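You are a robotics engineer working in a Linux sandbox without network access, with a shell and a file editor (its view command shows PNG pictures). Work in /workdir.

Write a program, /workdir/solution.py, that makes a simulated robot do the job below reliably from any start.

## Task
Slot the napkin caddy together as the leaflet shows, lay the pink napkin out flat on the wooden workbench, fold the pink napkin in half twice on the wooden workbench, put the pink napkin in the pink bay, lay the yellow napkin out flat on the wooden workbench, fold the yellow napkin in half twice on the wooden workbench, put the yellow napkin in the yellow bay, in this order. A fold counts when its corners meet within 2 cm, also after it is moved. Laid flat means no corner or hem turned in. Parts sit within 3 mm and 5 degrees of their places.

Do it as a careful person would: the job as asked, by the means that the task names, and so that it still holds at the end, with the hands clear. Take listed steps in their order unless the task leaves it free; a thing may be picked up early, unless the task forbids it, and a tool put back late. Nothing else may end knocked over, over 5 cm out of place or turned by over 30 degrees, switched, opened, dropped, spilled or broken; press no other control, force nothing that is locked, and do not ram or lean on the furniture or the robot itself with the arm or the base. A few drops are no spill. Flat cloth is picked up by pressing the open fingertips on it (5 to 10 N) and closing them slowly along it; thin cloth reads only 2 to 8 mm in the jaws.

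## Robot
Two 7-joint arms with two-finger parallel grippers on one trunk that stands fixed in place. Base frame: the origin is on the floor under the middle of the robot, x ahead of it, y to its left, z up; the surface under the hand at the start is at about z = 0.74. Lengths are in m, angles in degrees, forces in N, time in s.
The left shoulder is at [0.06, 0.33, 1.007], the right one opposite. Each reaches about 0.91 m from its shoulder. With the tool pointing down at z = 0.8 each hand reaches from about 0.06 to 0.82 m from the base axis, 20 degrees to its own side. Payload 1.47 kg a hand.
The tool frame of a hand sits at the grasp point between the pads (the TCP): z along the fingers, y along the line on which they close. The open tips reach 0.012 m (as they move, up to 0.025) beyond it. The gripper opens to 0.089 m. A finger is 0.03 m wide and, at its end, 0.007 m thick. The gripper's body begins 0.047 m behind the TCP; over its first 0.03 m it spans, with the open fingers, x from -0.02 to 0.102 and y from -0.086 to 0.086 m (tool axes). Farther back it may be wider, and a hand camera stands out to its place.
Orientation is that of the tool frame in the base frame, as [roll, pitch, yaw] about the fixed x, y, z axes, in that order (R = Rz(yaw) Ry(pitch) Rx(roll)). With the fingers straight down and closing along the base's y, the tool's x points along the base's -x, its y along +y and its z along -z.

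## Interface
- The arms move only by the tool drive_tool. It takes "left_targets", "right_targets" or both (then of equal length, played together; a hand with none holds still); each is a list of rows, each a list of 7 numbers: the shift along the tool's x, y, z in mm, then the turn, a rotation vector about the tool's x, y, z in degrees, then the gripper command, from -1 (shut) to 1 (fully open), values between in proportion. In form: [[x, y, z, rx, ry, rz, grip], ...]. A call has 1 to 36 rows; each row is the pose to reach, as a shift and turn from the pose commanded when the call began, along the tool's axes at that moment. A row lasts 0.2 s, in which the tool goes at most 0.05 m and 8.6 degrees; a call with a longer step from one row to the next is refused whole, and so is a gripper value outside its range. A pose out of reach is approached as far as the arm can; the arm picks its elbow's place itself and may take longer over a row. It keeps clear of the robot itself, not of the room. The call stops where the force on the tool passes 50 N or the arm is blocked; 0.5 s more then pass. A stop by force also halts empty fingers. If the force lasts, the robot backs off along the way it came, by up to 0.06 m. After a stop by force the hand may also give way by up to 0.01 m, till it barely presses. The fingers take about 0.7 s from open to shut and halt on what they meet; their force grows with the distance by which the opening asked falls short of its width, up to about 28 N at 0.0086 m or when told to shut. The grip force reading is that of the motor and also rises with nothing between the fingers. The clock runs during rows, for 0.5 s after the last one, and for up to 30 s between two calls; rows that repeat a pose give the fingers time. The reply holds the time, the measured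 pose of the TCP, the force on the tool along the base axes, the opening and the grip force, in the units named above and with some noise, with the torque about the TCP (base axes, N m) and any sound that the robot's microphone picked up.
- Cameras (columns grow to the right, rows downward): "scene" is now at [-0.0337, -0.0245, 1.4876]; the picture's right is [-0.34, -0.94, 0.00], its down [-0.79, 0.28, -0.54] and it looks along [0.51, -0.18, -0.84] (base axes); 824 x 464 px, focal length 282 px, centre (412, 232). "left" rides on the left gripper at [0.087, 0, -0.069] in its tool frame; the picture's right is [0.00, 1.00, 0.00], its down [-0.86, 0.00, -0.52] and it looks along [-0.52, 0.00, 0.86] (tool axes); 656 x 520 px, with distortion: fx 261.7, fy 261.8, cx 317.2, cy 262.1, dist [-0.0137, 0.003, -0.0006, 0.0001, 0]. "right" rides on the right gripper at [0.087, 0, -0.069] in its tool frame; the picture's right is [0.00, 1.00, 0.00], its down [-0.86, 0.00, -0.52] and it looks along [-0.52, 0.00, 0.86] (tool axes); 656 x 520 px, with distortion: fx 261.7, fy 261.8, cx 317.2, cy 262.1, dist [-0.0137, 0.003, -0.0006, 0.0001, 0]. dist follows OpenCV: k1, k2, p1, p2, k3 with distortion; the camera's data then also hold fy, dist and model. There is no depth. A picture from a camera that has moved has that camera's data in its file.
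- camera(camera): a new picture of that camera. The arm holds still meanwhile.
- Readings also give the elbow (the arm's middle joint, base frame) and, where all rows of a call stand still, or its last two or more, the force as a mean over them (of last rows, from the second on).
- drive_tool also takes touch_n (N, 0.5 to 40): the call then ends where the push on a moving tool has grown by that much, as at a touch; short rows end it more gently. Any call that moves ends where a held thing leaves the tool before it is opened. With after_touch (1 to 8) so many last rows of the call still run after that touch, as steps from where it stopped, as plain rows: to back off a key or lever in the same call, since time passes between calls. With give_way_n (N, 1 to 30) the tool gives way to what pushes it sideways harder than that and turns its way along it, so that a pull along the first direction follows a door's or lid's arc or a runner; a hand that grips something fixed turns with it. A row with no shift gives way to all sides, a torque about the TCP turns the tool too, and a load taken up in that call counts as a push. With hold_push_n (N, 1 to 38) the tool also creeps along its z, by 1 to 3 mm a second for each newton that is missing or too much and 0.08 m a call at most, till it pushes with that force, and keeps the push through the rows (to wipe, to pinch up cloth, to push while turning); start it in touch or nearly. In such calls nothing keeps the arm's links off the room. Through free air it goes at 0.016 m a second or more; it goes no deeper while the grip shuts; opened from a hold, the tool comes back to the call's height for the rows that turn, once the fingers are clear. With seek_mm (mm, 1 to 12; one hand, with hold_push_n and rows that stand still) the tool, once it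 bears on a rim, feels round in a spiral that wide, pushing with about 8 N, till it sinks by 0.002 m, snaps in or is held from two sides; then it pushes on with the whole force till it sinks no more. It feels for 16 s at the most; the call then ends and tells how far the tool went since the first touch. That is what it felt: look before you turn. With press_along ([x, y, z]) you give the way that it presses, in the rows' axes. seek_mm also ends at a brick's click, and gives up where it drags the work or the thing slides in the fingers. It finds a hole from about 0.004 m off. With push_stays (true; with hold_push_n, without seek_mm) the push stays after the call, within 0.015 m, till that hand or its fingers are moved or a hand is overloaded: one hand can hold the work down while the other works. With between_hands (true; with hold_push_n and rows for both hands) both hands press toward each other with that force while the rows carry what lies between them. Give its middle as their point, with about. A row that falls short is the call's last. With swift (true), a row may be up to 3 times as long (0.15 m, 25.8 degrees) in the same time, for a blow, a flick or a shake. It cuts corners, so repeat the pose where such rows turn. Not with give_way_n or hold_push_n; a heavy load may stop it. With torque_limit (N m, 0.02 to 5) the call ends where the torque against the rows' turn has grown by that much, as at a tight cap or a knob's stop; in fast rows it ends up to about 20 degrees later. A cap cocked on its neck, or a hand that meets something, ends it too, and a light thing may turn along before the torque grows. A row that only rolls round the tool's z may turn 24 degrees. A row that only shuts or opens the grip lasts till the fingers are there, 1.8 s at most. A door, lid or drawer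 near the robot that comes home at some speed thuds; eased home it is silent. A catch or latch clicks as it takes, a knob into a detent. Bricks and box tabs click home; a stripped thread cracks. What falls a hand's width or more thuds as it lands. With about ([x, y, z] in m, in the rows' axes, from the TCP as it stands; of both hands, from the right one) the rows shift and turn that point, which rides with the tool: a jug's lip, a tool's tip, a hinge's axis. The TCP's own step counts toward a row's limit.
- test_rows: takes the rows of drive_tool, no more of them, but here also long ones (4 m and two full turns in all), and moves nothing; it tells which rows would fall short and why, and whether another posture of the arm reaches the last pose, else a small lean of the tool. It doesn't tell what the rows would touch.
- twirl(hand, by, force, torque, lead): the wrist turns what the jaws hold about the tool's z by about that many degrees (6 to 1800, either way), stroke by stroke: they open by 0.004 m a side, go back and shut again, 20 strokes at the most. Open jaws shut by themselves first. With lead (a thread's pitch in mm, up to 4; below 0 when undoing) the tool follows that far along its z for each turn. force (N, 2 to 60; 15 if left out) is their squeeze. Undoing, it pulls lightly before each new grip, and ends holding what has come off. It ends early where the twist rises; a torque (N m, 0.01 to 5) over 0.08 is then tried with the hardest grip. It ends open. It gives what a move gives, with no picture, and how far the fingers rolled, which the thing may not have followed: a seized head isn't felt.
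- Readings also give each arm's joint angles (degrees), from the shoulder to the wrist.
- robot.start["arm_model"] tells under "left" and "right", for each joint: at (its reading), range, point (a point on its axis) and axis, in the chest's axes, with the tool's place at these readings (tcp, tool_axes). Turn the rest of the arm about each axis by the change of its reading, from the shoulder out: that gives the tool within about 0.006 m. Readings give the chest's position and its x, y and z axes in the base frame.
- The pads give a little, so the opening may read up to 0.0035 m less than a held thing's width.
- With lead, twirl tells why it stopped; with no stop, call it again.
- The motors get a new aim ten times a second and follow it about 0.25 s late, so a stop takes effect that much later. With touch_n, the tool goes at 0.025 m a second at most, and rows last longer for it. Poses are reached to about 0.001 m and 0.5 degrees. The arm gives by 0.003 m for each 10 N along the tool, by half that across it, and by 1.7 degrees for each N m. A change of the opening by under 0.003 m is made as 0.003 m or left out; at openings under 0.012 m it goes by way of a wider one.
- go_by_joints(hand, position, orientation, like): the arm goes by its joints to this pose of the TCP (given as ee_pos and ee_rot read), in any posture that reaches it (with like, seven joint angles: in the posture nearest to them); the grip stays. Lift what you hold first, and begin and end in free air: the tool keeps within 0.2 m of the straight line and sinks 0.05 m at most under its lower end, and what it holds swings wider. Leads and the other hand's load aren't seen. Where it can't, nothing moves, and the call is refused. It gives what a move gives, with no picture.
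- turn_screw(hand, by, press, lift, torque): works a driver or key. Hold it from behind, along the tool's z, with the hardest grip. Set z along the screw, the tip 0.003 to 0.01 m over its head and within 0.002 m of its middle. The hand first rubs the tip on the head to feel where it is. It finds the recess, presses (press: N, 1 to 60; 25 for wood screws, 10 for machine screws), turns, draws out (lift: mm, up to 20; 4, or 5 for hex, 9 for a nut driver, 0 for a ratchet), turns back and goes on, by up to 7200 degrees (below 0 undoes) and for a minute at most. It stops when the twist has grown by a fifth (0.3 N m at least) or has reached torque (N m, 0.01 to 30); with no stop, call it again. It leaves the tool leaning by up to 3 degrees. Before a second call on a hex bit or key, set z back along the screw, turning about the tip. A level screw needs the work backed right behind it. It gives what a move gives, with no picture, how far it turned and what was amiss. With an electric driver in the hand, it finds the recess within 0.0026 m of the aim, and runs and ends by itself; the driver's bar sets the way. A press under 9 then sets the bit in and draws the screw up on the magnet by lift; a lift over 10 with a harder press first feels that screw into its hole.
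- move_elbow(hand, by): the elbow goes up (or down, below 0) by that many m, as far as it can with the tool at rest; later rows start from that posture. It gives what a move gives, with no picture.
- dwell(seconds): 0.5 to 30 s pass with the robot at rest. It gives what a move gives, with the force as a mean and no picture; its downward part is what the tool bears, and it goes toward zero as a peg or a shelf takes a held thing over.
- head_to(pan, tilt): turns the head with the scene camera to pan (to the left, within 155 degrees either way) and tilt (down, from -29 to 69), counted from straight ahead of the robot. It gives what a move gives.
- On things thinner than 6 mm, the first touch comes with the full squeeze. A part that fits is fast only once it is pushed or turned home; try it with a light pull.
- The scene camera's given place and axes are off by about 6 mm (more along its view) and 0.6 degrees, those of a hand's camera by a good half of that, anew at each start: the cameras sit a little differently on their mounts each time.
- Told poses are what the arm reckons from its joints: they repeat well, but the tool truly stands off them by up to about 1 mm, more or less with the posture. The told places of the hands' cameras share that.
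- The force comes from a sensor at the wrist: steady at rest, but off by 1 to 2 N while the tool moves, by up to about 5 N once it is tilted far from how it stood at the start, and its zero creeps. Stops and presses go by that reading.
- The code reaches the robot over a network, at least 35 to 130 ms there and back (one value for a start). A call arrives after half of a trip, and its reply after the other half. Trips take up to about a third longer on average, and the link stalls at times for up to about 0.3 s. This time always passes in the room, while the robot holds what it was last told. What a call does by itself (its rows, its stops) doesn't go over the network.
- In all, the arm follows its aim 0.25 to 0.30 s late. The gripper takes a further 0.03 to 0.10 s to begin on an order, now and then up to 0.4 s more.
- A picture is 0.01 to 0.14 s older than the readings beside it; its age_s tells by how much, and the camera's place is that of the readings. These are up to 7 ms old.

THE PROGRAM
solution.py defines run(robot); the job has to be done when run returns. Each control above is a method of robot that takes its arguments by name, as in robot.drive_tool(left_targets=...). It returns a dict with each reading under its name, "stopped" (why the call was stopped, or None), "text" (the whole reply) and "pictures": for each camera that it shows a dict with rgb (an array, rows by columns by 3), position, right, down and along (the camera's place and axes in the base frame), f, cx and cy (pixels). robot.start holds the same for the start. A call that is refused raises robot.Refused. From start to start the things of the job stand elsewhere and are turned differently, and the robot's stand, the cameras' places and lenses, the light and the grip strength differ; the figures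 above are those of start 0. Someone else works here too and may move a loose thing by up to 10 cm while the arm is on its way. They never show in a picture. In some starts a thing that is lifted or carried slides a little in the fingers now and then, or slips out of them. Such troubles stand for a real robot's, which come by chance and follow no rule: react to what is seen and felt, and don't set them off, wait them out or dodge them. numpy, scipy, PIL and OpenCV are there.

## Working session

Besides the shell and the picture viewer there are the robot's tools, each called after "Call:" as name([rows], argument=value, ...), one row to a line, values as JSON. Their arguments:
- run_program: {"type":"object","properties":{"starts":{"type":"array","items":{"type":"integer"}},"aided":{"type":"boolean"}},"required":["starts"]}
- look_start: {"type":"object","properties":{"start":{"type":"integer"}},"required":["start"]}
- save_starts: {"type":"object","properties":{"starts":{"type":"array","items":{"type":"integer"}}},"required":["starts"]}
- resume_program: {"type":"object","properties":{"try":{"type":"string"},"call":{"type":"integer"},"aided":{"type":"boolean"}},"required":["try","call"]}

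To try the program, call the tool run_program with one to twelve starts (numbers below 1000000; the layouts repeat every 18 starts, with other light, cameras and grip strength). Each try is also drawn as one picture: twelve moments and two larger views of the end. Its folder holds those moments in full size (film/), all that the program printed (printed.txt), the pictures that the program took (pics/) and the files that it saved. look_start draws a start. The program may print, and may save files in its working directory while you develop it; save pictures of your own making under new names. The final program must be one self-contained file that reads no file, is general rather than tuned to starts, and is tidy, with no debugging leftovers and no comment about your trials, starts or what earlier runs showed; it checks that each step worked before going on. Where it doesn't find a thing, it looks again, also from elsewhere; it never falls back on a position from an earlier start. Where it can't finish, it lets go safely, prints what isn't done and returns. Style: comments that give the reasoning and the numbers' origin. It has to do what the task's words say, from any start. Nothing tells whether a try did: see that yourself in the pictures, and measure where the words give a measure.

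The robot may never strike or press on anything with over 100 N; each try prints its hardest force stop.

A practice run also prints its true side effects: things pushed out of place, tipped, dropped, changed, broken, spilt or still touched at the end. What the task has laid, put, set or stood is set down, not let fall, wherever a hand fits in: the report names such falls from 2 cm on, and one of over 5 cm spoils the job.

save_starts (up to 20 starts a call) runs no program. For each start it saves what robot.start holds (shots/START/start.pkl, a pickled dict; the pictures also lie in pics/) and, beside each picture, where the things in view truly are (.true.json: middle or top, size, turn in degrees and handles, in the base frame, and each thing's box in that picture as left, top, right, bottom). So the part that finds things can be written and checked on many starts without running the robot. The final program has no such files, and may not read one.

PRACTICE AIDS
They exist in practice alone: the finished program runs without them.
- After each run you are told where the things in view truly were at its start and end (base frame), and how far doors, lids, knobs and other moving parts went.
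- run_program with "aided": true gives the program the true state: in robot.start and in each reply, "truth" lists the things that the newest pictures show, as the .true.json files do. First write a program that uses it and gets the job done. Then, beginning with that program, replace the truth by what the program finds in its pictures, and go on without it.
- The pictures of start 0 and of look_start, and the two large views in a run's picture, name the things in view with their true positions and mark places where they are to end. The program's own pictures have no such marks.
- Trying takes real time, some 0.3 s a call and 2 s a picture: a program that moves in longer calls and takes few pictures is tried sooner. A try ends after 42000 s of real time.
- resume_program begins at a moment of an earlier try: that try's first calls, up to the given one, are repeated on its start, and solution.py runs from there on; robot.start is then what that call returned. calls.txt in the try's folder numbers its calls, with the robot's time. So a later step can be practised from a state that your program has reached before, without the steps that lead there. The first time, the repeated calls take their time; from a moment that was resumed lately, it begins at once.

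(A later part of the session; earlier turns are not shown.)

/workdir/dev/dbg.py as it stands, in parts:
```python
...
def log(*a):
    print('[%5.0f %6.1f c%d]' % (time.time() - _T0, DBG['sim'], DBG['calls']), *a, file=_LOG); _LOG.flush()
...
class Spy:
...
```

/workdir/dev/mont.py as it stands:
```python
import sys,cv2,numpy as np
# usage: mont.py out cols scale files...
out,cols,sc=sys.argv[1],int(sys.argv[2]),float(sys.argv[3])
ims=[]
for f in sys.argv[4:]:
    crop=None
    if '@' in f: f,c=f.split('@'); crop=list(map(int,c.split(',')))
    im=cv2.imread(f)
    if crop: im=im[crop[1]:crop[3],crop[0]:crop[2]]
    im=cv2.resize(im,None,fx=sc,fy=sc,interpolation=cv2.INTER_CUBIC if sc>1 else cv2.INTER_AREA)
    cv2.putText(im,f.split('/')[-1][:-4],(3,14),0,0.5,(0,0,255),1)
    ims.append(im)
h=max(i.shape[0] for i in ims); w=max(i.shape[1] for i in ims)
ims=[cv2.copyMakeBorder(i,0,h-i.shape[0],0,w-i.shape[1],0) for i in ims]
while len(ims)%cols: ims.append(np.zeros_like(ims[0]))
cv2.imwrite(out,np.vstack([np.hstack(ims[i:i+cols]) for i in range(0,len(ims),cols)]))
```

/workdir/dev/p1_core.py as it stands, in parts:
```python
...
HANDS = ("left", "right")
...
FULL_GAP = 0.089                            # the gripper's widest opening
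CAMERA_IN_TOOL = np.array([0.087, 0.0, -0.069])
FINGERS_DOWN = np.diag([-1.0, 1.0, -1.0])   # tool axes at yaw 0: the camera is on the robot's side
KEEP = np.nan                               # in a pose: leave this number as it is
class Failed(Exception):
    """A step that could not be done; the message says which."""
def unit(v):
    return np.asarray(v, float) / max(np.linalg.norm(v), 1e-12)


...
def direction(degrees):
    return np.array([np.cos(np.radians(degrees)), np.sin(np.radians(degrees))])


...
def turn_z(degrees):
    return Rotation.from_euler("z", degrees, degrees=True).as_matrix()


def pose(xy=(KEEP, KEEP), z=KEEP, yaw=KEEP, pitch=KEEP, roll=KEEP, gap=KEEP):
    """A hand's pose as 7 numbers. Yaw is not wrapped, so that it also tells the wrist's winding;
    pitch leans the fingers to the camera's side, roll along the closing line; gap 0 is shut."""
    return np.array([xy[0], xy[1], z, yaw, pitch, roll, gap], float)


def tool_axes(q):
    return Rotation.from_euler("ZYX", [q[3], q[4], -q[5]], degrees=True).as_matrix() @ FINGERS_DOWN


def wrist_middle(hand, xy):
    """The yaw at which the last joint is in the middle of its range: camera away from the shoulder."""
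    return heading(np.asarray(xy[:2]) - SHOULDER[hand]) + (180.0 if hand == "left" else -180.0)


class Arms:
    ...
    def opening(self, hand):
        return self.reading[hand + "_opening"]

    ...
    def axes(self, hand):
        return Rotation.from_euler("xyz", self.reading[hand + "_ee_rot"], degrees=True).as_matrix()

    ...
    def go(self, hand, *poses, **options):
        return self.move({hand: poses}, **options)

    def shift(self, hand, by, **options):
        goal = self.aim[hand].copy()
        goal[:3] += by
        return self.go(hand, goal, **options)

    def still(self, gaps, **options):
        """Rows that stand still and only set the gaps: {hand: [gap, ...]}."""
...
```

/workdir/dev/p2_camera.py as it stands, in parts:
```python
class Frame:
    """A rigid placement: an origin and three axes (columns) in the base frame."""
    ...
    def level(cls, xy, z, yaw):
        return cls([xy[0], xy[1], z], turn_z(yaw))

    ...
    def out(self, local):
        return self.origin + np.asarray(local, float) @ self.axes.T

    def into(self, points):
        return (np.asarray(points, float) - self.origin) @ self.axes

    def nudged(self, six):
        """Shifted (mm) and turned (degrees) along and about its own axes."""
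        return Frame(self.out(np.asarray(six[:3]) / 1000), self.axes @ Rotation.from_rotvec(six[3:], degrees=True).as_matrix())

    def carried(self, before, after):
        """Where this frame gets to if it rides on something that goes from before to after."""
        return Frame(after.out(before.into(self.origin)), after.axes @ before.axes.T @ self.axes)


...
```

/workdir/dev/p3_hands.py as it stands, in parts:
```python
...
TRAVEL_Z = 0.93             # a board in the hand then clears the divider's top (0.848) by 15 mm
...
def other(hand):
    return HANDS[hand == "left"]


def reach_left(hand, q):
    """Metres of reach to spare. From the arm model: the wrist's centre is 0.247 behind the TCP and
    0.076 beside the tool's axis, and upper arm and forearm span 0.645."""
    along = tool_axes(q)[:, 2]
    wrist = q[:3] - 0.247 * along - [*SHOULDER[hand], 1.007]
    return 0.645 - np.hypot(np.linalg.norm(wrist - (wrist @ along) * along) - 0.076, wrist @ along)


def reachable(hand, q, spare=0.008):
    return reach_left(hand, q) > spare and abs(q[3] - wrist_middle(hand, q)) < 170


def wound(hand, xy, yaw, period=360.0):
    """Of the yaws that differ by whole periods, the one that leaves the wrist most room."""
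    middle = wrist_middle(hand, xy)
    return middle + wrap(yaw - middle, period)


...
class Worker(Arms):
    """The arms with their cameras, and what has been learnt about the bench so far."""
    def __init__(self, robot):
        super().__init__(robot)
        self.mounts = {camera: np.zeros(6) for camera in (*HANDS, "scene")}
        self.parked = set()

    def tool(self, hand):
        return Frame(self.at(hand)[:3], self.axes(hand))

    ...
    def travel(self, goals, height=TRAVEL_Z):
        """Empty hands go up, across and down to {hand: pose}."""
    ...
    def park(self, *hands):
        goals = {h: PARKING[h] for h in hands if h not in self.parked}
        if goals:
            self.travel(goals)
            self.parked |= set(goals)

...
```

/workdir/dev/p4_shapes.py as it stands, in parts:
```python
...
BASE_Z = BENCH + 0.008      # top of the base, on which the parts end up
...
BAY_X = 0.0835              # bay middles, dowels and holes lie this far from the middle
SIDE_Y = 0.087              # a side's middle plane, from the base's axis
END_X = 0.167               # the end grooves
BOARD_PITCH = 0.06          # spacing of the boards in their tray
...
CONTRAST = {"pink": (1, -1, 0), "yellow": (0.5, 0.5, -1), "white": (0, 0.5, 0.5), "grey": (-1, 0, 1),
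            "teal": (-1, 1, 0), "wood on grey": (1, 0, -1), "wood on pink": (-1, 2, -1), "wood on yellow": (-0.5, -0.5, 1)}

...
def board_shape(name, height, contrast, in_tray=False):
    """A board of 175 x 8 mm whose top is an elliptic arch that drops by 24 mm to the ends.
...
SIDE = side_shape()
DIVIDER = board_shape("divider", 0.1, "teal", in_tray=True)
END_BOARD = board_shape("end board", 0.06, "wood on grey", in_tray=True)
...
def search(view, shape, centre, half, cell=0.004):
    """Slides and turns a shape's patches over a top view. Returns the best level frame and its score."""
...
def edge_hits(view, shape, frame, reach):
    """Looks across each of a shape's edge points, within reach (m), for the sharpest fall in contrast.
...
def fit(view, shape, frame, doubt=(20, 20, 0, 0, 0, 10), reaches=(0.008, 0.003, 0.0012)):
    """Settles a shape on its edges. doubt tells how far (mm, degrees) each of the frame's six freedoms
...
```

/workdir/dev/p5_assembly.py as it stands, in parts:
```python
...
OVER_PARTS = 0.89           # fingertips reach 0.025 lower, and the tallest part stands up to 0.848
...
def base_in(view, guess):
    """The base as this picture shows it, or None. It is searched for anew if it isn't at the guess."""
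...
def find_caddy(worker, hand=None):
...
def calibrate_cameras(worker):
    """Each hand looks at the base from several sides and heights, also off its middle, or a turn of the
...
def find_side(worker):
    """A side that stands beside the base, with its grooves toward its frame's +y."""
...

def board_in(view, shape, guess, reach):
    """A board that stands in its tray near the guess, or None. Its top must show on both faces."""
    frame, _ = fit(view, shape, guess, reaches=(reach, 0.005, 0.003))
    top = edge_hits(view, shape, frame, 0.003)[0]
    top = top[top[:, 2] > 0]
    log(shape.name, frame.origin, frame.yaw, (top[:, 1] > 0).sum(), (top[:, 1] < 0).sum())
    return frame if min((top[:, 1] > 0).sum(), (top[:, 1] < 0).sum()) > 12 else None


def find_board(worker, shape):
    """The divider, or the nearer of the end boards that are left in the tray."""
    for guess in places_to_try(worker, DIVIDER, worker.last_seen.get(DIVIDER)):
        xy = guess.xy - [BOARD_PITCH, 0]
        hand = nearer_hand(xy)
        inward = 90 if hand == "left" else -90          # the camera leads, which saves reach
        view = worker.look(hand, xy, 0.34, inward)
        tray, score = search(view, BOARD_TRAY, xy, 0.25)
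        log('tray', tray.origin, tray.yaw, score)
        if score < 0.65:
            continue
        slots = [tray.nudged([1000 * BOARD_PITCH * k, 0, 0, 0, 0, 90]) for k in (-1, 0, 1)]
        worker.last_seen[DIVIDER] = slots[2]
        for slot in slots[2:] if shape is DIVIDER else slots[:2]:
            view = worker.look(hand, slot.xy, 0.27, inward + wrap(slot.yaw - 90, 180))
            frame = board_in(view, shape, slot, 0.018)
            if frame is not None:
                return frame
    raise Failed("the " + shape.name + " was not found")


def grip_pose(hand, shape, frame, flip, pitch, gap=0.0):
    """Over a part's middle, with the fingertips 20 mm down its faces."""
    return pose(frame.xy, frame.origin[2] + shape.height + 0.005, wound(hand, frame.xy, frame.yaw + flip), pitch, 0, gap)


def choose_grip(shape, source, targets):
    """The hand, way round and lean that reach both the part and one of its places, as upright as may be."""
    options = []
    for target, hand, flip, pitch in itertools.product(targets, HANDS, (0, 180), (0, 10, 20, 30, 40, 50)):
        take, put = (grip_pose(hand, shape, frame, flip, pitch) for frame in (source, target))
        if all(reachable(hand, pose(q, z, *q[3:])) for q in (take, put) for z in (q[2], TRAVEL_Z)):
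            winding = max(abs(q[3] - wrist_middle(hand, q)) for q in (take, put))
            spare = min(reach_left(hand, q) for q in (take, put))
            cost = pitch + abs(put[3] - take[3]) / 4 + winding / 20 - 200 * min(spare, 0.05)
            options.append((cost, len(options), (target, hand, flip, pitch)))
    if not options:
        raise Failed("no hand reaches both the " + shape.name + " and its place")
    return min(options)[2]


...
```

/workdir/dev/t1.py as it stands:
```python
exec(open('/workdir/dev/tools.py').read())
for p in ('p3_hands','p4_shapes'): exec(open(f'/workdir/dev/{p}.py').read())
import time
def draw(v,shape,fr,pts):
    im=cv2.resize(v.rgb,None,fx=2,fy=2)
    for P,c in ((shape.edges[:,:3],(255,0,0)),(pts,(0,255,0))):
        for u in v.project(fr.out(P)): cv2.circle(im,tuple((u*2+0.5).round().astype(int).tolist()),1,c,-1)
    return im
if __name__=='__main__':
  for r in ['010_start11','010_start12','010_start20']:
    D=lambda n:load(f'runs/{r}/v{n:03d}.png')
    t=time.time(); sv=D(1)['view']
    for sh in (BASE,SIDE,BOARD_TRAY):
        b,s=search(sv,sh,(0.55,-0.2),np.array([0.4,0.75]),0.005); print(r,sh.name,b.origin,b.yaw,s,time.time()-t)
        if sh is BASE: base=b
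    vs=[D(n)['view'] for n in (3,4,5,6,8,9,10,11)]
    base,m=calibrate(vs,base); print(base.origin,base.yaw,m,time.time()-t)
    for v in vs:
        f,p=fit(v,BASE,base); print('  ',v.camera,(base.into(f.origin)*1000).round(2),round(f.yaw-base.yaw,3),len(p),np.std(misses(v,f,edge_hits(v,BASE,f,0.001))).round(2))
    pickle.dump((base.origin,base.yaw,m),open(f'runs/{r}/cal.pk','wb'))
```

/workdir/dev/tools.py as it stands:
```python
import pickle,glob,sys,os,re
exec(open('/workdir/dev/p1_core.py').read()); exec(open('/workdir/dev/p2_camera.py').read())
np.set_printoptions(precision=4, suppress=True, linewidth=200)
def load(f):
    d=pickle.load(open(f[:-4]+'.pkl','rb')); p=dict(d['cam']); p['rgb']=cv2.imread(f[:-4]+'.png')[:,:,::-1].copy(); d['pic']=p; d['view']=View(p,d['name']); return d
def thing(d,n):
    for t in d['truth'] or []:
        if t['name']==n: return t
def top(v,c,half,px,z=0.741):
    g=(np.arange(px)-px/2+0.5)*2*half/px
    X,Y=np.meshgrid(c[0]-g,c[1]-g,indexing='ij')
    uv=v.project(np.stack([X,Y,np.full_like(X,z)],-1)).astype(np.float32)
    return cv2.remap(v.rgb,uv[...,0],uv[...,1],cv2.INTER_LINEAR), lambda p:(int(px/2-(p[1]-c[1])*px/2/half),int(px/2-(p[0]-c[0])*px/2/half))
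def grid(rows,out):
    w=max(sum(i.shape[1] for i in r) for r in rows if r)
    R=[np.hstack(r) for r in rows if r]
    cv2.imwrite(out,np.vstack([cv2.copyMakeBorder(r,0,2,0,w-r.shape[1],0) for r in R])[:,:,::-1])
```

Call:
resume_program(try="013_start32", call=110, aided=true)

```text
start 32: the program ran to its end; ended at 264 s after 56 calls; force stops 0; side effects: caddy end0 is still touched; picture: runs/014_start32/film.png
truly, at the start (base frame, m): caddy side middle [0.517, -0.445, 0.762], turned -89.0 degrees; caddy side middle [0.517, -0.395, 0.762], turned 91.0 degrees; caddy end board middle [0.648, 0.022, 0.776], turned -103.0 degrees; caddy end board middle [0.706, 0.008, 0.776], turned -103.0 degrees; caddy divider middle [0.765, -0.005, 0.796], turned -103.0 degrees; pink napkin middle [0.451, 0.324, 0.758], its own corners [[0.44, 0.317, 0.744], [0.382, 0.256, 0.751], [0.488, 0.257, 0.741], [0.531, 0.432, 0.741]], 36% lying open; wooden workbench top [0.698, -0.31, 0.74], turned -90.0 degrees; pink bay top [0.439, -0.24, 0.748], turned -90.0 degrees; yellow napkin middle [0.725, 0.288, 0.755], its own corners [[0.774, 0.382, 0.755], [0.74, 0.326, 0.741], [0.639, 0.191, 0.741], [0.768, 0.342, 0.785]], 25% lying open; yellow bay top [0.606, -0.24, 0.748], turned -90.0 degrees; napkin caddy middle [0.523, -0.24, 0.756], turned -90.0 degrees; narrow tray middle [0.517, -0.42, 0.747], turned -89.0 degrees; board tray middle [0.706, 0.008, 0.751], turned -103.0 degrees
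truly, at the end (base frame, m): caddy side middle [0.523, -0.326, 0.764], turned -90.0 degrees; caddy side middle [0.523, -0.152, 0.764], turned 90.0 degrees; caddy end board middle [0.357, -0.244, 0.824], turned -89.0 degrees; caddy end board middle [0.706, 0.008, 0.776], turned -103.0 degrees; caddy divider middle [0.765, -0.005, 0.796], turned -103.0 degrees; pink napkin middle [0.451, 0.324, 0.758], its own corners [[0.44, 0.317, 0.744], [0.382, 0.256, 0.751], [0.488, 0.257, 0.741], [0.531, 0.432, 0.741]], 36% lying open; wooden workbench top [0.698, -0.31, 0.74], turned -90.0 degrees; pink bay top [0.44, -0.238, 0.748], turned -90.0 degrees; yellow napkin middle [0.725, 0.288, 0.755], its own corners [[0.774, 0.382, 0.755], [0.74, 0.326, 0.741], [0.639, 0.191, 0.741], [0.768, 0.342, 0.785]], 25% lying open; yellow bay top [0.607, -0.239, 0.748], turned -90.0 degrees; napkin caddy middle [0.523, -0.239, 0.756], turned -90.0 degrees; narrow tray middle [0.517, -0.421, 0.747], turned -89.0 degrees; board tray middle [0.706, 0.008, 0.751], turned -103.0 degrees
```

```bash
cd /workdir; grep " R " runs/014_start32/log.txt | cut -c20-200
```

```text
 (0, 0, 0) probe [-0.24  0.19 31.6  -0.33  0.4 ] F [0.64 0.16 3.45] T [ 0.07  0.21 -0.02]
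 (0, 0, 0) wiggle0.9 [ 0.06 -0.11 28.3   0.07  0.2 ] F [0.77 0.46 3.84] T [ 0.06  0.29 -0.03]
 (0, 0, 0) wiggle1.5 [-0.04 -0.21 25.6   0.17  0.2 ] F [1.01 0.02 4.03] T [ 0.03  0.35 -0.02]
 (0, 0, 0) reset [ 0.26 -0.41 14.4   0.17  0.4 ] F [-0.34 -0.18  1.16] T [ 0.02 -0.06  0.01]
R (1, 0, 0) probe [ 0.86  0.59 30.1  -0.33 -0.1 ] F [-0.24  0.01  0.53] T [ 0.03  0.03 -0.01]
R (1, 0, 0) down [ 0.56 -0.21 14.5  -0.33  0.3 ] F [-1.06 -0.18  0.97] T [-0.01  0.06 -0.01]
R (-1, 0, 0) probe [-0.94  0.09 30.2   0.17 -0.2 ] F [ 0.1  -0.27  0.1 ] T [ 0.05 -0.02  0.01]
R (-1, 0, 0) down [-0.94 -0.11 14.6   0.07  0.2 ] F [0.32 0.1  1.12] T [ 0.01 -0.06  0.  ]
R (0, 1, 0) probe [-0.34  1.49 30.3   0.07 -0.3 ] F [-0.04 -0.06 -0.11] T [ 0.01 -0.   -0.01]
R (0, 1, 0) down [-0.34  0.79 14.7   0.07 -0.1 ] F [-0.24 -0.29  0.44] T [ 0.04 -0.04  0.  ]
R (0, -1, 0) probe [ 0.36 -1.61 30.4   0.07  0.  ] F [-0.18  0.28  0.09] T [-0.03 -0.04 -0.01]
R (0, -1, 0) down [ 0.06 -0.81 14.5  -0.13 -0.1 ] F [-0.13  0.43  0.66] T [-0.01 -0.04  0.01]
R (1.7, 0, 0) probe [ 1.56 -0.11 30.1  -0.13 -0.  ] F [0.16 0.27 0.19] T [-0.07  0.03  0.  ]
R (1.7, 0, 0) down [ 0.56 -0.31 14.5  -0.13 -0.  ] F [-0.09 -0.04  1.2 ] T [-0.01  0.    0.  ]
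R (-1.7, 0, 0) probe [-2.14  0.29 30.    0.37 -0.  ] F [-0.19  0.05  0.03] T [-0.   -0.02  0.01]
R (-1.7, 0, 0) down [-2.44  0.19 14.6  -0.23  0.2 ] F [0.3  0.41 1.01] T [-0.01  0.09  0.  ]
R (0, 1.6, 0) probe [-0.24  1.19 29.9  -0.13  0.  ] F [ 0.06 -0.09  0.15] T [ 0.01 -0.01  0.  ]
R (0, 1.6, 0) down [-0.24  1.39 15.1  -0.23  0.3 ] F [0.06 0.17 0.81] T [ 0.02 -0.02  0.02]
R (0, -1.6, 0) probe [ 0.06 -1.51 30.4   0.27 -0.2 ] F [ 0.21 -0.08  0.17] T [-0.01  0.02  0.  ]
R (0, -1.6, 0) down [-0.44 -0.51 14.6  -0.33 -0.2 ] F [-0.08  0.39  0.59] T [-0.04  0.02 -0.03]
R (0, 0, 0.6) probe [ 0.16 -0.41 29.6   0.77  0.3 ] F [0.09 0.26 0.52] T [-0.05  0.03  0.  ]
R (0, 0, 0.6) down [-0.34  0.09 14.5   0.57 -0.2 ] F [0.87 0.72 1.23] T [-0.04  0.11 -0.04]
R (0, 0, -0.9) probe [ 0.26  0.19 30.   -0.73  0.  ] F [ 0.24 -0.17 -0.14] T [ 0.    0.05 -0.01]
R (0, 0, -0.9) down [-0.44 -0.81 14.5  -0.73 -0.1 ] F [ 0.13 -0.41  0.94] T [ 0.01 -0.02 -0.02]
R (1, 1, 0.4) probe [ 0.96  1.39 29.9   0.27 -0.  ] F [0.11 0.37 0.49] T [-0.07  0.03  0.  ]
R (1, 1, 0.4) down [ 0.36  1.09 14.2   0.27  0.  ] F [-0.13  0.44  2.21] T [-0.04 -0.13  0.03]
R (-1.2, -1, 0.3) probe [-1.34 -1.01 29.7   0.27 -0.  ] F [0.06 0.24 0.25] T [-0.05 -0.02  0.  ]
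R (-1.2, -1, 0.3) down [-1.34 -0.51 14.4   0.07  0.1 ] F [0.49 0.15 1.45] T [ 0.04 -0.1  -0.01]
```

```bash
cd /workdir; grep -E "CAL|base \[" runs/013_start32/log.txt | cut -c1-330; cat > dev/t3.py <<'EOF'
__name__='x'; exec(open('/workdir/dev/t1.py').read())
d=load('runs/013_start32/v026.png')
for t in d['truth']: print({k:v for k,v in t.items() if k in('name','centre','middle','top','size','turn_deg','turn')})
print(d['state']['left_ee_pos'],d['state']['left_ee_rot'],d['cam']['position'])
EOF
python3 dev/t3.py; python3 dev/mont.py dev/v.png 2 1.4 runs/013_start32/v026.png runs/013_start32/v027.png
```

```text
[  100   60.8 c43] CAL [ 0.5227 -0.2411  0.748 ] 0.02762480365087431 {'left': array([ 2.6982,  1.8335,  0.4509, -0.0083, -0.342 , -0.1161]), 'right': array([-3.5123, -0.4134,  2.5007,  0.2315, -0.3341, -0.2389])} 0.5411840685618626
[  160   94.1 c58] base [-0.69 -0.07  0.  ] 0.05449576361688317
[  230  127.9 c81] base [0.17 0.4  0.  ] -0.08366346543441625
[  317  166.3 c108] base [ 0.45 -0.08  0.  ] 0.17191160847702078
{'name': 'caddy side', 'centre': [0.524, -0.327, 0.764], 'size': [0.012, 0.362, 0.032]}
{'name': 'caddy side', 'centre': [0.523, -0.153, 0.764], 'size': [0.012, 0.362, 0.032]}
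{'name': 'caddy end board', 'centre': [0.393, -0.179, 0.822], 'size': [0.175, 0.008, 0.06]}
{'name': 'caddy end board', 'centre': [0.706, 0.008, 0.776], 'size': [0.175, 0.008, 0.06]}
{'name': 'caddy divider', 'centre': [0.765, -0.005, 0.796], 'size': [0.175, 0.008, 0.1]}
{'name': 'pink napkin', 'centre': [0.451, 0.324, 0.758]}
{'name': 'wooden workbench', 'top': [0.698, -0.31, 0.74], 'size': [1.52, 0.78]}
{'name': 'pink bay', 'top': [0.44, -0.24, 0.748], 'size': [0.16, 0.156]}
{'name': 'yellow napkin', 'centre': [0.725, 0.288, 0.755]}
{'name': 'yellow bay', 'top': [0.607, -0.24, 0.748], 'size': [0.16, 0.156]}
{'name': 'napkin caddy', 'centre': [0.523, -0.24, 0.756], 'size': [0.186, 0.362, 0.032]}
{'name': 'narrow tray', 'centre': [0.517, -0.421, 0.747], 'size': [0.1, 0.39, 0.014]}
{'name': 'board tray', 'centre': [0.706, 0.008, 0.751], 'size': [0.2, 0.18, 0.022]}
[0.3923, -0.1807, 0.8568] [-179.9, -0.1, -90.4] [ 0.3915 -0.2681  0.926 ]
```

View /workdir/dev/v.png

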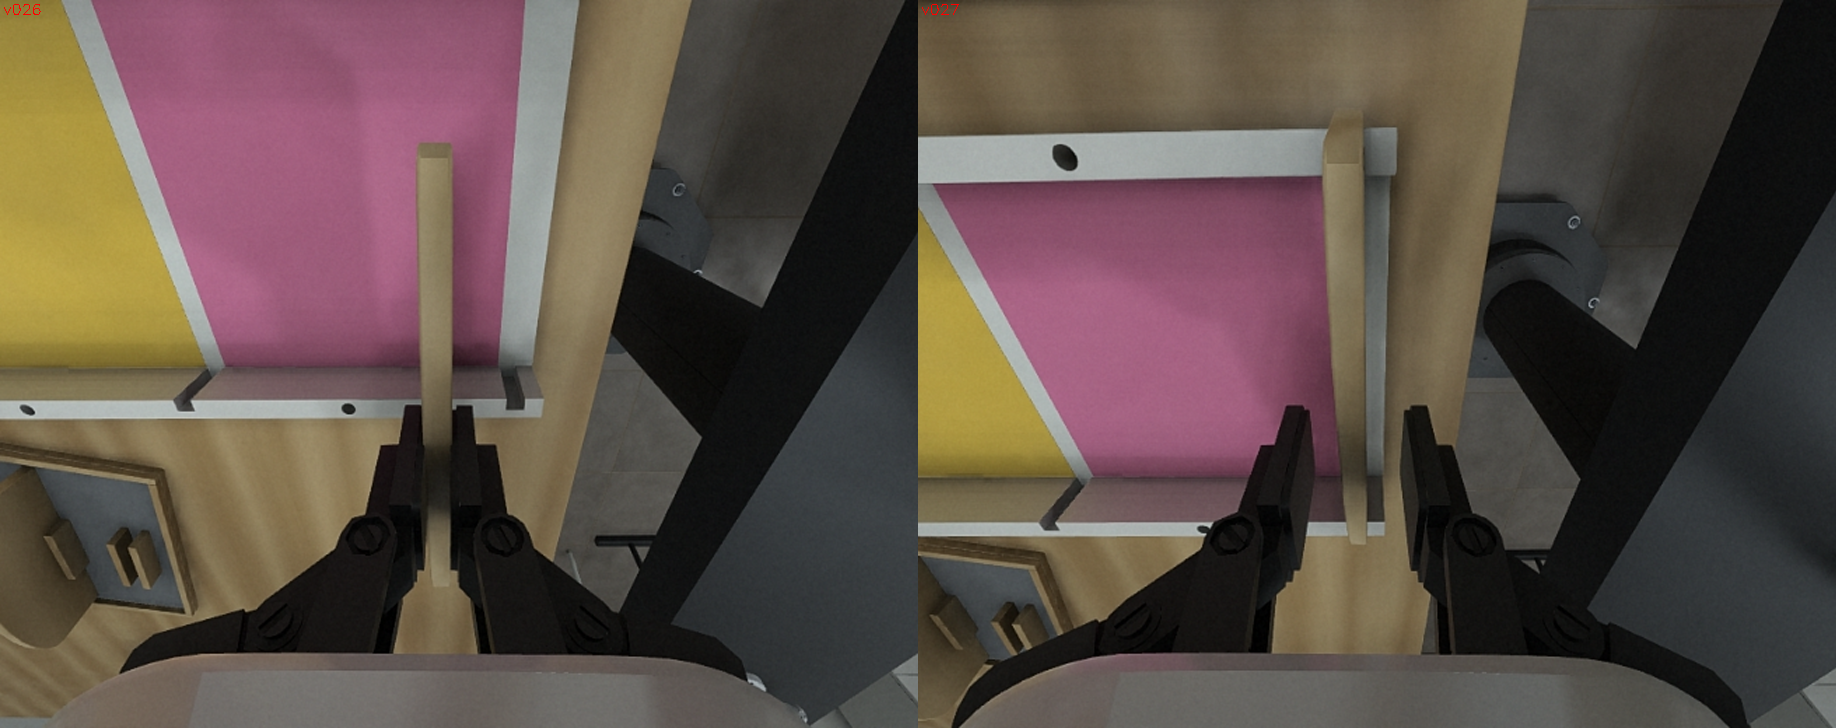

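```bash
cd /workdir/dev
python3 - <<'EOF'
s=open('p5_assembly.py').read()
i=s.index('def board_in'); j=s.index('def find_board')
s=s[:i]+'''def board_in(view, shape, guess, reach):
    """A board that stands in its tray near the guess, or None. Both faces of its top must show
    farther out than the cleats that hold it, which would else pass for a board."""
    frame, _ = fit(view, shape, guess, reaches=(reach, 0.005, 0.003))
    top = edge_hits(view, shape, frame, 0.003)[0]
    top = top[(top[:, 2] > 0) & (np.abs(top[:, 0]) > 0.04)]
    log(shape.name, frame.origin, frame.yaw, (top[:, 1] > 0).sum(), (top[:, 1] < 0).sum())
    return frame if min((top[:, 1] > 0).sum(), (top[:, 1] < 0).sum()) > 6 else None


'''+s[j:]
i=s.index('def choose_grip')
s=s[:i]+'''def sighting_place(caddy, shape, target, camera_side):
    """Where a held part stands out against the base: a side over the bays, a board with the end
    that is under the camera over the pink one. Its underside then clears the sides by 13 mm."""
    if shape is SIDE:
        spot = caddy.out(caddy.into(target.origin) * [1, 0.6, 1])
    else:
        spot = caddy.out([-0.07, 0, 0]) - 0.06 * np.append(unit(camera_side[:2]), 0)
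    return Frame(spot + [0, 0, 0.045], target.axes)


def choose_grip(caddy, shape, source, targets):
    """The place, hand, way round and lean with which the arm reaches all it has to, as upright as may be."""
    options = []
    for target, hand, flip, pitch in itertools.product(targets, HANDS, (0, 180), (0, 10, 20, 30, 40, 50)):
        sighted = sighting_place(caddy, shape, target, -direction(target.yaw + flip))
        poses = [grip_pose(hand, shape, frame, flip, pitch) for frame in (source, sighted, target)]
        if all(reachable(hand, pose(q, z, *q[3:])) for q in poses for z in (q[2], TRAVEL_Z)):
            winding = max(abs(q[3] - wrist_middle(hand, q)) for q in poses)
            spare = min(reach_left(hand, q) for q in poses)
            cost = pitch + np.abs(np.diff([q[3] for q in poses])).sum() / 4 + winding / 20 - 200 * min(spare, 0.05)
            options.append((cost, len(options), (target, hand, flip, pitch)))
    if not options:
        raise Failed("no hand reaches both the " + shape.name + " and its place")
    return min(options)[2]


class Carried:
    """A rigid part in a hand."""

    def __init__(self, worker, hand, shape, frame):
        self.worker, self.hand, self.shape = worker, hand, shape
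        self.seen_at(frame)

    def seen_at(self, frame):
        self.part, self.tool = frame, self.worker.tool(self.hand)

    def frame(self):
        return self.part.carried(self.tool, self.worker.tool(self.hand))

    def held(self):
        return abs(self.worker.opening(self.hand) - self.shape.thickness) < 0.003

    def pose_for(self, frame):
        """The hand's pose that brings the part to a frame."""
        tool = self.tool.carried(self.part, frame)
        yaw, pitch, roll = Rotation.from_matrix(tool.axes @ FINGERS_DOWN).as_euler("ZYX", degrees=True)
        return pose(tool.xy, tool.origin[2], wound(self.hand, tool.xy, yaw), pitch, -roll, 0)

    def bring(self, goal, height):
        self.worker.go(self.hand, pose(z=height), pose(goal, height, *goal[3:]), goal, goal, goal, step=0.03)
        return self.held()


def take_part(worker, hand, shape, frame, flip, pitch):
    """Looks once more from just above, then grips and lifts a little. Returns None if that fails."""
    worker.park(other(hand))
    grip = grip_pose(hand, shape, frame, flip, pitch, 0.03)
    worker.travel({hand: pose(grip, OVER_PARTS, *grip[3:])})
    view = worker.view(hand)
    if shape is SIDE:
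        frame, points = fit(view, SIDE, frame)
        frame = frame if len(points) > 90 else None
    else:
        frame = board_in(view, shape, frame, 0.008)
    if frame is None:
        return None
    grip = grip_pose(hand, shape, frame, flip, pitch, 0.03)
    worker.go(hand, pose(grip, OVER_PARTS, *grip[3:]))
    if not worker.go(hand, grip, step=0.01, touch_n=8):
        worker.still({hand: [0, 0]})
        part = Carried(worker, hand, shape, frame)
        if part.held():
            worker.shift(hand, [0, 0, 0.02], step=0.01)
        if part.held():
            return part
    worker.still({hand: [0.03]})
    worker.go(hand, pose(z=OVER_PARTS))
    return None


def sight(part, place):
    """Measures the held part and the base in one picture, so that the camera's own error drops out."""
    worker, hand, shape = part.worker, part.hand, part.shape
    model = SIDE if shape is SIDE else board_shape(shape.name, shape.height, "teal" if shape is DIVIDER else "wood on pink")
    for _ in range(4):
        target = place(worker.caddy)
        camera_side = tool_axes(part.pose_for(target))[:, 0]
        if not part.bring(part.pose_for(sighting_place(worker.caddy, shape, target, camera_side)), TRAVEL_Z):
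            return False
        view = worker.view(hand)
        base = base_in(view, worker.caddy)
        if base is None:
            worker.go(hand, pose(z=1.02), pose(), pose())
            worker.caddy = base_in(worker.view(hand), worker.caddy) or worker.caddy
            continue
        moved = np.linalg.norm(base.xy - worker.caddy.xy)
        log('base', (worker.caddy.into(base.origin) * 1000).round(2), base.yaw - worker.caddy.yaw)
        worker.caddy = base
        if moved < 0.015:
            # The pads fix a part across its thickness; along them it may have slid.
            doubt = (10, 1, 3, 0, 3, 0.5) if shape is SIDE else (10, 1, 0, 0, 0, 0.5)
            found, points = fit(view, model, part.frame(), doubt, (0.012 if shape is SIDE else 0.006, 0.003, 0.0012))
            log('held', (part.frame().into(found.origin) * 1000).round(2), Rotation.from_matrix(part.frame().axes.T @ found.axes).as_rotvec(degrees=True).round(2), len(points), (np.abs(points[:, 0]) > 0.087).sum())
            if len(points) > 30:
                part.seen_at(found)
            return True
    return False


def caught_ends(shape, off):
    """Which ends of a part land on the rim if it is off by (along, across, across at an end through a
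    turn). Grooves leave 0.5 mm each way; the dowels' round tips guide a hole in from a little farther."""
    ends = np.array([-1, 1])
    along, across = off[..., :1], np.abs(off[..., 1:2] + ends * off[..., 2:])
    return np.hypot(along, across) > 0.0008 if shape is SIDE else (ends * along > 0.0005) | (across > 0.0005)


def feel_in(part, seat):
    """Dips the part 2 mm into its joints, no more: on a rim it would tip in the pads. Force and torque tell
    which end is caught, that rules out guesses at the true seat, and the best one left is tried next."""
    worker, hand = part.worker, part.hand
    rim = DOWEL_HEIGHT if part.shape is SIDE else SIDE.height
    along, across, _ = turn_z(seat[3]).T
    to_pose = np.zeros((3, 7))
    to_pose[0, :3], to_pose[1, :3], to_pose[2, 3] = along, across, np.degrees(1 / BAY_X)
    guesses = np.random.default_rng(0).normal(0, [0.0009, 0.0008, 0.0005], (1500, 3))
    odds, aim = np.ones(len(guesses)), np.zeros(3)
    for _ in range(8):
        above = seat + aim @ to_pose + pose((0, 0), rim + 0.005, 0, 0, 0, 0)
        worker.go(hand, pose(z=max(above[2], worker.aim[hand][2])), pose(above, KEEP, *above[3:]), above, above, above, step=0.03)
        force, torque = worker.force(hand), worker.torque(hand)
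        for height in (0.002, 0, -0.0022):
            worker.go(hand, pose(z=seat[2] + rim + height), pose(), pose(), pose())
            push = (worker.force(hand) - force)[2]
            if push > 1.3:              # three times the noise of a reading at rest
                break
        else:
            return True
        lever = -(worker.torque(hand) - torque) @ across / push
        off = worker.at(hand) - seat
        off = np.array([off[:3] @ along, off[:3] @ across, np.radians(off[3]) * BAY_X])
        log('caught', (aim * 1000).round(2), (off * 1000).round(2), height, push, lever)
        odds *= np.where((caught_ends(part.shape, off - guesses) == [lever < 0.035, lever > -0.035]).all(1), 1, 0.05)
        aim = guesses[(~caught_ends(part.shape, guesses[:, None] - guesses).any(2) @ odds).argmax()]
    return False


def press_home(part, seat):
    """Down to the base and a firm push. True if the part got there, give or take a slide in the pads."""
    worker, hand = part.worker, part.hand
    worker.go(hand, pose(z=seat[2] - 0.004), step=0.004, touch_n=8)
    log('down', (worker.at(hand) - seat) * [1000, 1000, 1000, 1, 1, 1, 1])
    if worker.at(hand)[2] - seat[2] < 0.008:
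        worker.still({hand: [0] * 4}, hold_push_n=12, press_along=(tool_axes(seat).T @ [0, 0, -1]).tolist())
    return part.held() and worker.at(hand)[2] - seat[2] < 0.006


def put_back(part, source):
    """Stands a part where it came from, which also sets it straight for the next grip."""
    worker, hand, goal = part.worker, part.hand, part.pose_for(source)
    if part.held() and part.bring(pose(goal, goal[2] + 0.025, *goal[3:]), TRAVEL_Z):
        worker.go(hand, pose(z=goal[2] - 0.004), step=0.004, touch_n=8)
    worker.still({hand: [0.03]})
    worker.go(hand, pose(z=TRAVEL_Z))


def check_top(worker, hand, shape, place):
    """Presses on a part's top with the shut fingertips: that seats it and measures its height."""
    touching = BASE_Z + shape.height + TIP_REACH
    worker.go(hand, pose(z=touching + 0.012))
    worker.go(hand, pose(place.xy, pitch=0, roll=0, gap=0), pose(), pose())
    worker.go(hand, pose(z=touching - 0.008), step=0.004, touch_n=10)
    proud = worker.at(hand)[2] - touching
    log('top', proud * 1000)
    worker.go(hand, pose(z=OVER_PARTS + 0.01))
    if abs(proud) > 0.003:
        raise Failed("the %s stands %.0f mm off its seat" % (shape.name, proud * 1000))


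def fit_part(worker, shape, source, places):
    """Takes a part and seats it at one of the places (functions of the base's frame), which it returns."""
    targets = [place(worker.caddy) for place in places]
    target, hand, flip, pitch = choose_grip(worker.caddy, shape, source, targets)
    place = places[targets.index(target)]
    log('GRIP', shape.name, hand, flip, pitch)
    part = take_part(worker, hand, shape, source, flip, pitch)
    if part is None:
        return None
    source = part.part
    for _ in range(2):
        if not sight(part, place):
            break
        seat = part.pose_for(place(worker.caddy))
        if feel_in(part, seat) and press_home(part, seat):
            worker.still({hand: [0.03]})
            check_top(worker, hand, shape, place(worker.caddy))
            return place
    put_back(part, source)
    return None


def assemble(worker):
    """The leaflet's order: both sides with their grooves inward, both end boards, then the divider."""
    def at(x, y, yaw):
        return lambda base: base.nudged([1000 * x, 1000 * y, 0, 0, 0, yaw])

    steps = ((SIDE, [(0, -SIDE_Y, [0]), (0, SIDE_Y, [180])]),
             (END_BOARD, [(END_X, 0, [90, -90]), (-END_X, 0, [90, -90])]),
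             (DIVIDER, [(0, 0, [90, -90])]))
    for shape, spots in steps:
        failures = 0
        while spots:
            source = find_side(worker) if shape is SIDE else find_board(worker, shape)
            places = {at(x, y, yaw): (x, y, yaws) for x, y, yaws in spots for yaw in yaws}
            done = fit_part(worker, shape, source, list(places))
            if done:
                spots.remove(places[done])
            else:
                failures += 1
                if failures > 4:
                    raise Failed("the " + shape.name + " could not be fitted")
                find_caddy(worker)
'''
open('p5_assembly.py','w').write(s)
s=open('p4_shapes.py').read()
s=s.replace('''END_X = 0.167 ''','''DOWEL_HEIGHT = 0.024
END_X = 0.167 ''').replace(''', "wood on yellow": (-0.5, -0.5, 1)}''','}')
open('p4_shapes.py','w').write(s)
s=open('p1_core.py').read()
s=s.replace('''CAMERA_IN_TOOL =''','''TIP_REACH = 0.025                           # beyond the TCP, at all openings up to 0.04
CAMERA_IN_TOOL =''')
open('p1_core.py','w').write(s)
s=open('p3_hands.py').read()
s=s.replace('''        self.parked = set()
''','''        self.parked = set()
        self.caddy = None
        self.last_seen = {}
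''')
open('p3_hands.py','w').write(s)
EOF
cat > exp4.py <<'EOF'
def run(robot):
    robot=Spy(robot); w=Worker(robot)
    try: calibrate_cameras(w); assemble(w)
    except Failed as e: print('FAILED',e)
    w.park(*HANDS); w.view('scene')
EOF
./build.sh p1_core.py p2_camera.py p3_hands.py p4_shapes.py p5_assembly.py dbg.py exp4.py
cat > t3.py <<'EOF'
__name__='x'; exec(open('/workdir/dev/t1.py').read()); log=print; exec(open('/workdir/dev/p5_assembly.py').read())
for r in ('013_start21','013_start29','013_start32'):
    L=open(f'runs/{r}/log.txt').read().split('\n'); n=0
    for a,b in zip(L,L[1:]):
        m=re.search(r'\] (end board|divider) \[(.*?)\] (\S+) (\d+) (\d+)',b)
        if m and 'pic' in a and n<9:
            n+=1; d=load(f'runs/{r}/'+a.split()[-2]+'.png'); o=list(map(float,m[2].split()))
            print(m[4],m[5],end=' -> '); board_in(d['view'],DIVIDER if m[1]=='divider' else END_BOARD,Frame.level(o,o[2],float(m[3])),0.008)
EOF
cd ..; python3 dev/t3.py | sed 's/\[.*\] [-0-9.]*//' | tr '\n' ';'
```

```text
52 54 -> end board  28 28;44 44 -> end board  19 19;17 17 -> end board  0 0;17 9 -> end board  1 0;16 17 -> end board  0 0;3 17 -> end board  0 0;17 13 -> end board  0 0;17 12 -> end board  0 0;16 17 -> end board  0 0;53 54 -> end board  26 28;39 44 -> end board  14 16;14 17 -> end board  0 0;0 16 -> end board  0 3;3 18 -> end board  0 0;42 54 -> end board  26 27;33 44 -> end board  15 16;54 54 -> divider  28 28;54 54 -> divider  26 26;50 51 -> end board  27 27;34 43 -> end board  17 18;16 17 -> end board  0 0;10 16 -> end board  1 2;15 17 -> end board  0 0;5 16 -> end board  2 2;17 17 -> end board  0 0;4 17 -> end board  0 2;17 17 -> end board  0 0;
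```

```bash
cd /workdir/dev; python3 - <<'EOF'
s=open('p5_assembly.py').read()
s=s.replace('''for frame in (source, sighted, target)]
''','''for frame in (source, sighted, target)]
        poses.append(grip_pose(hand, shape, target, flip, 0))
''')
open('p5_assembly.py','w').write(s)
EOF
./build.sh p1_core.py p2_camera.py p3_hands.py p4_shapes.py p5_assembly.py dbg.py exp4.py
```

```text
(no output)
```

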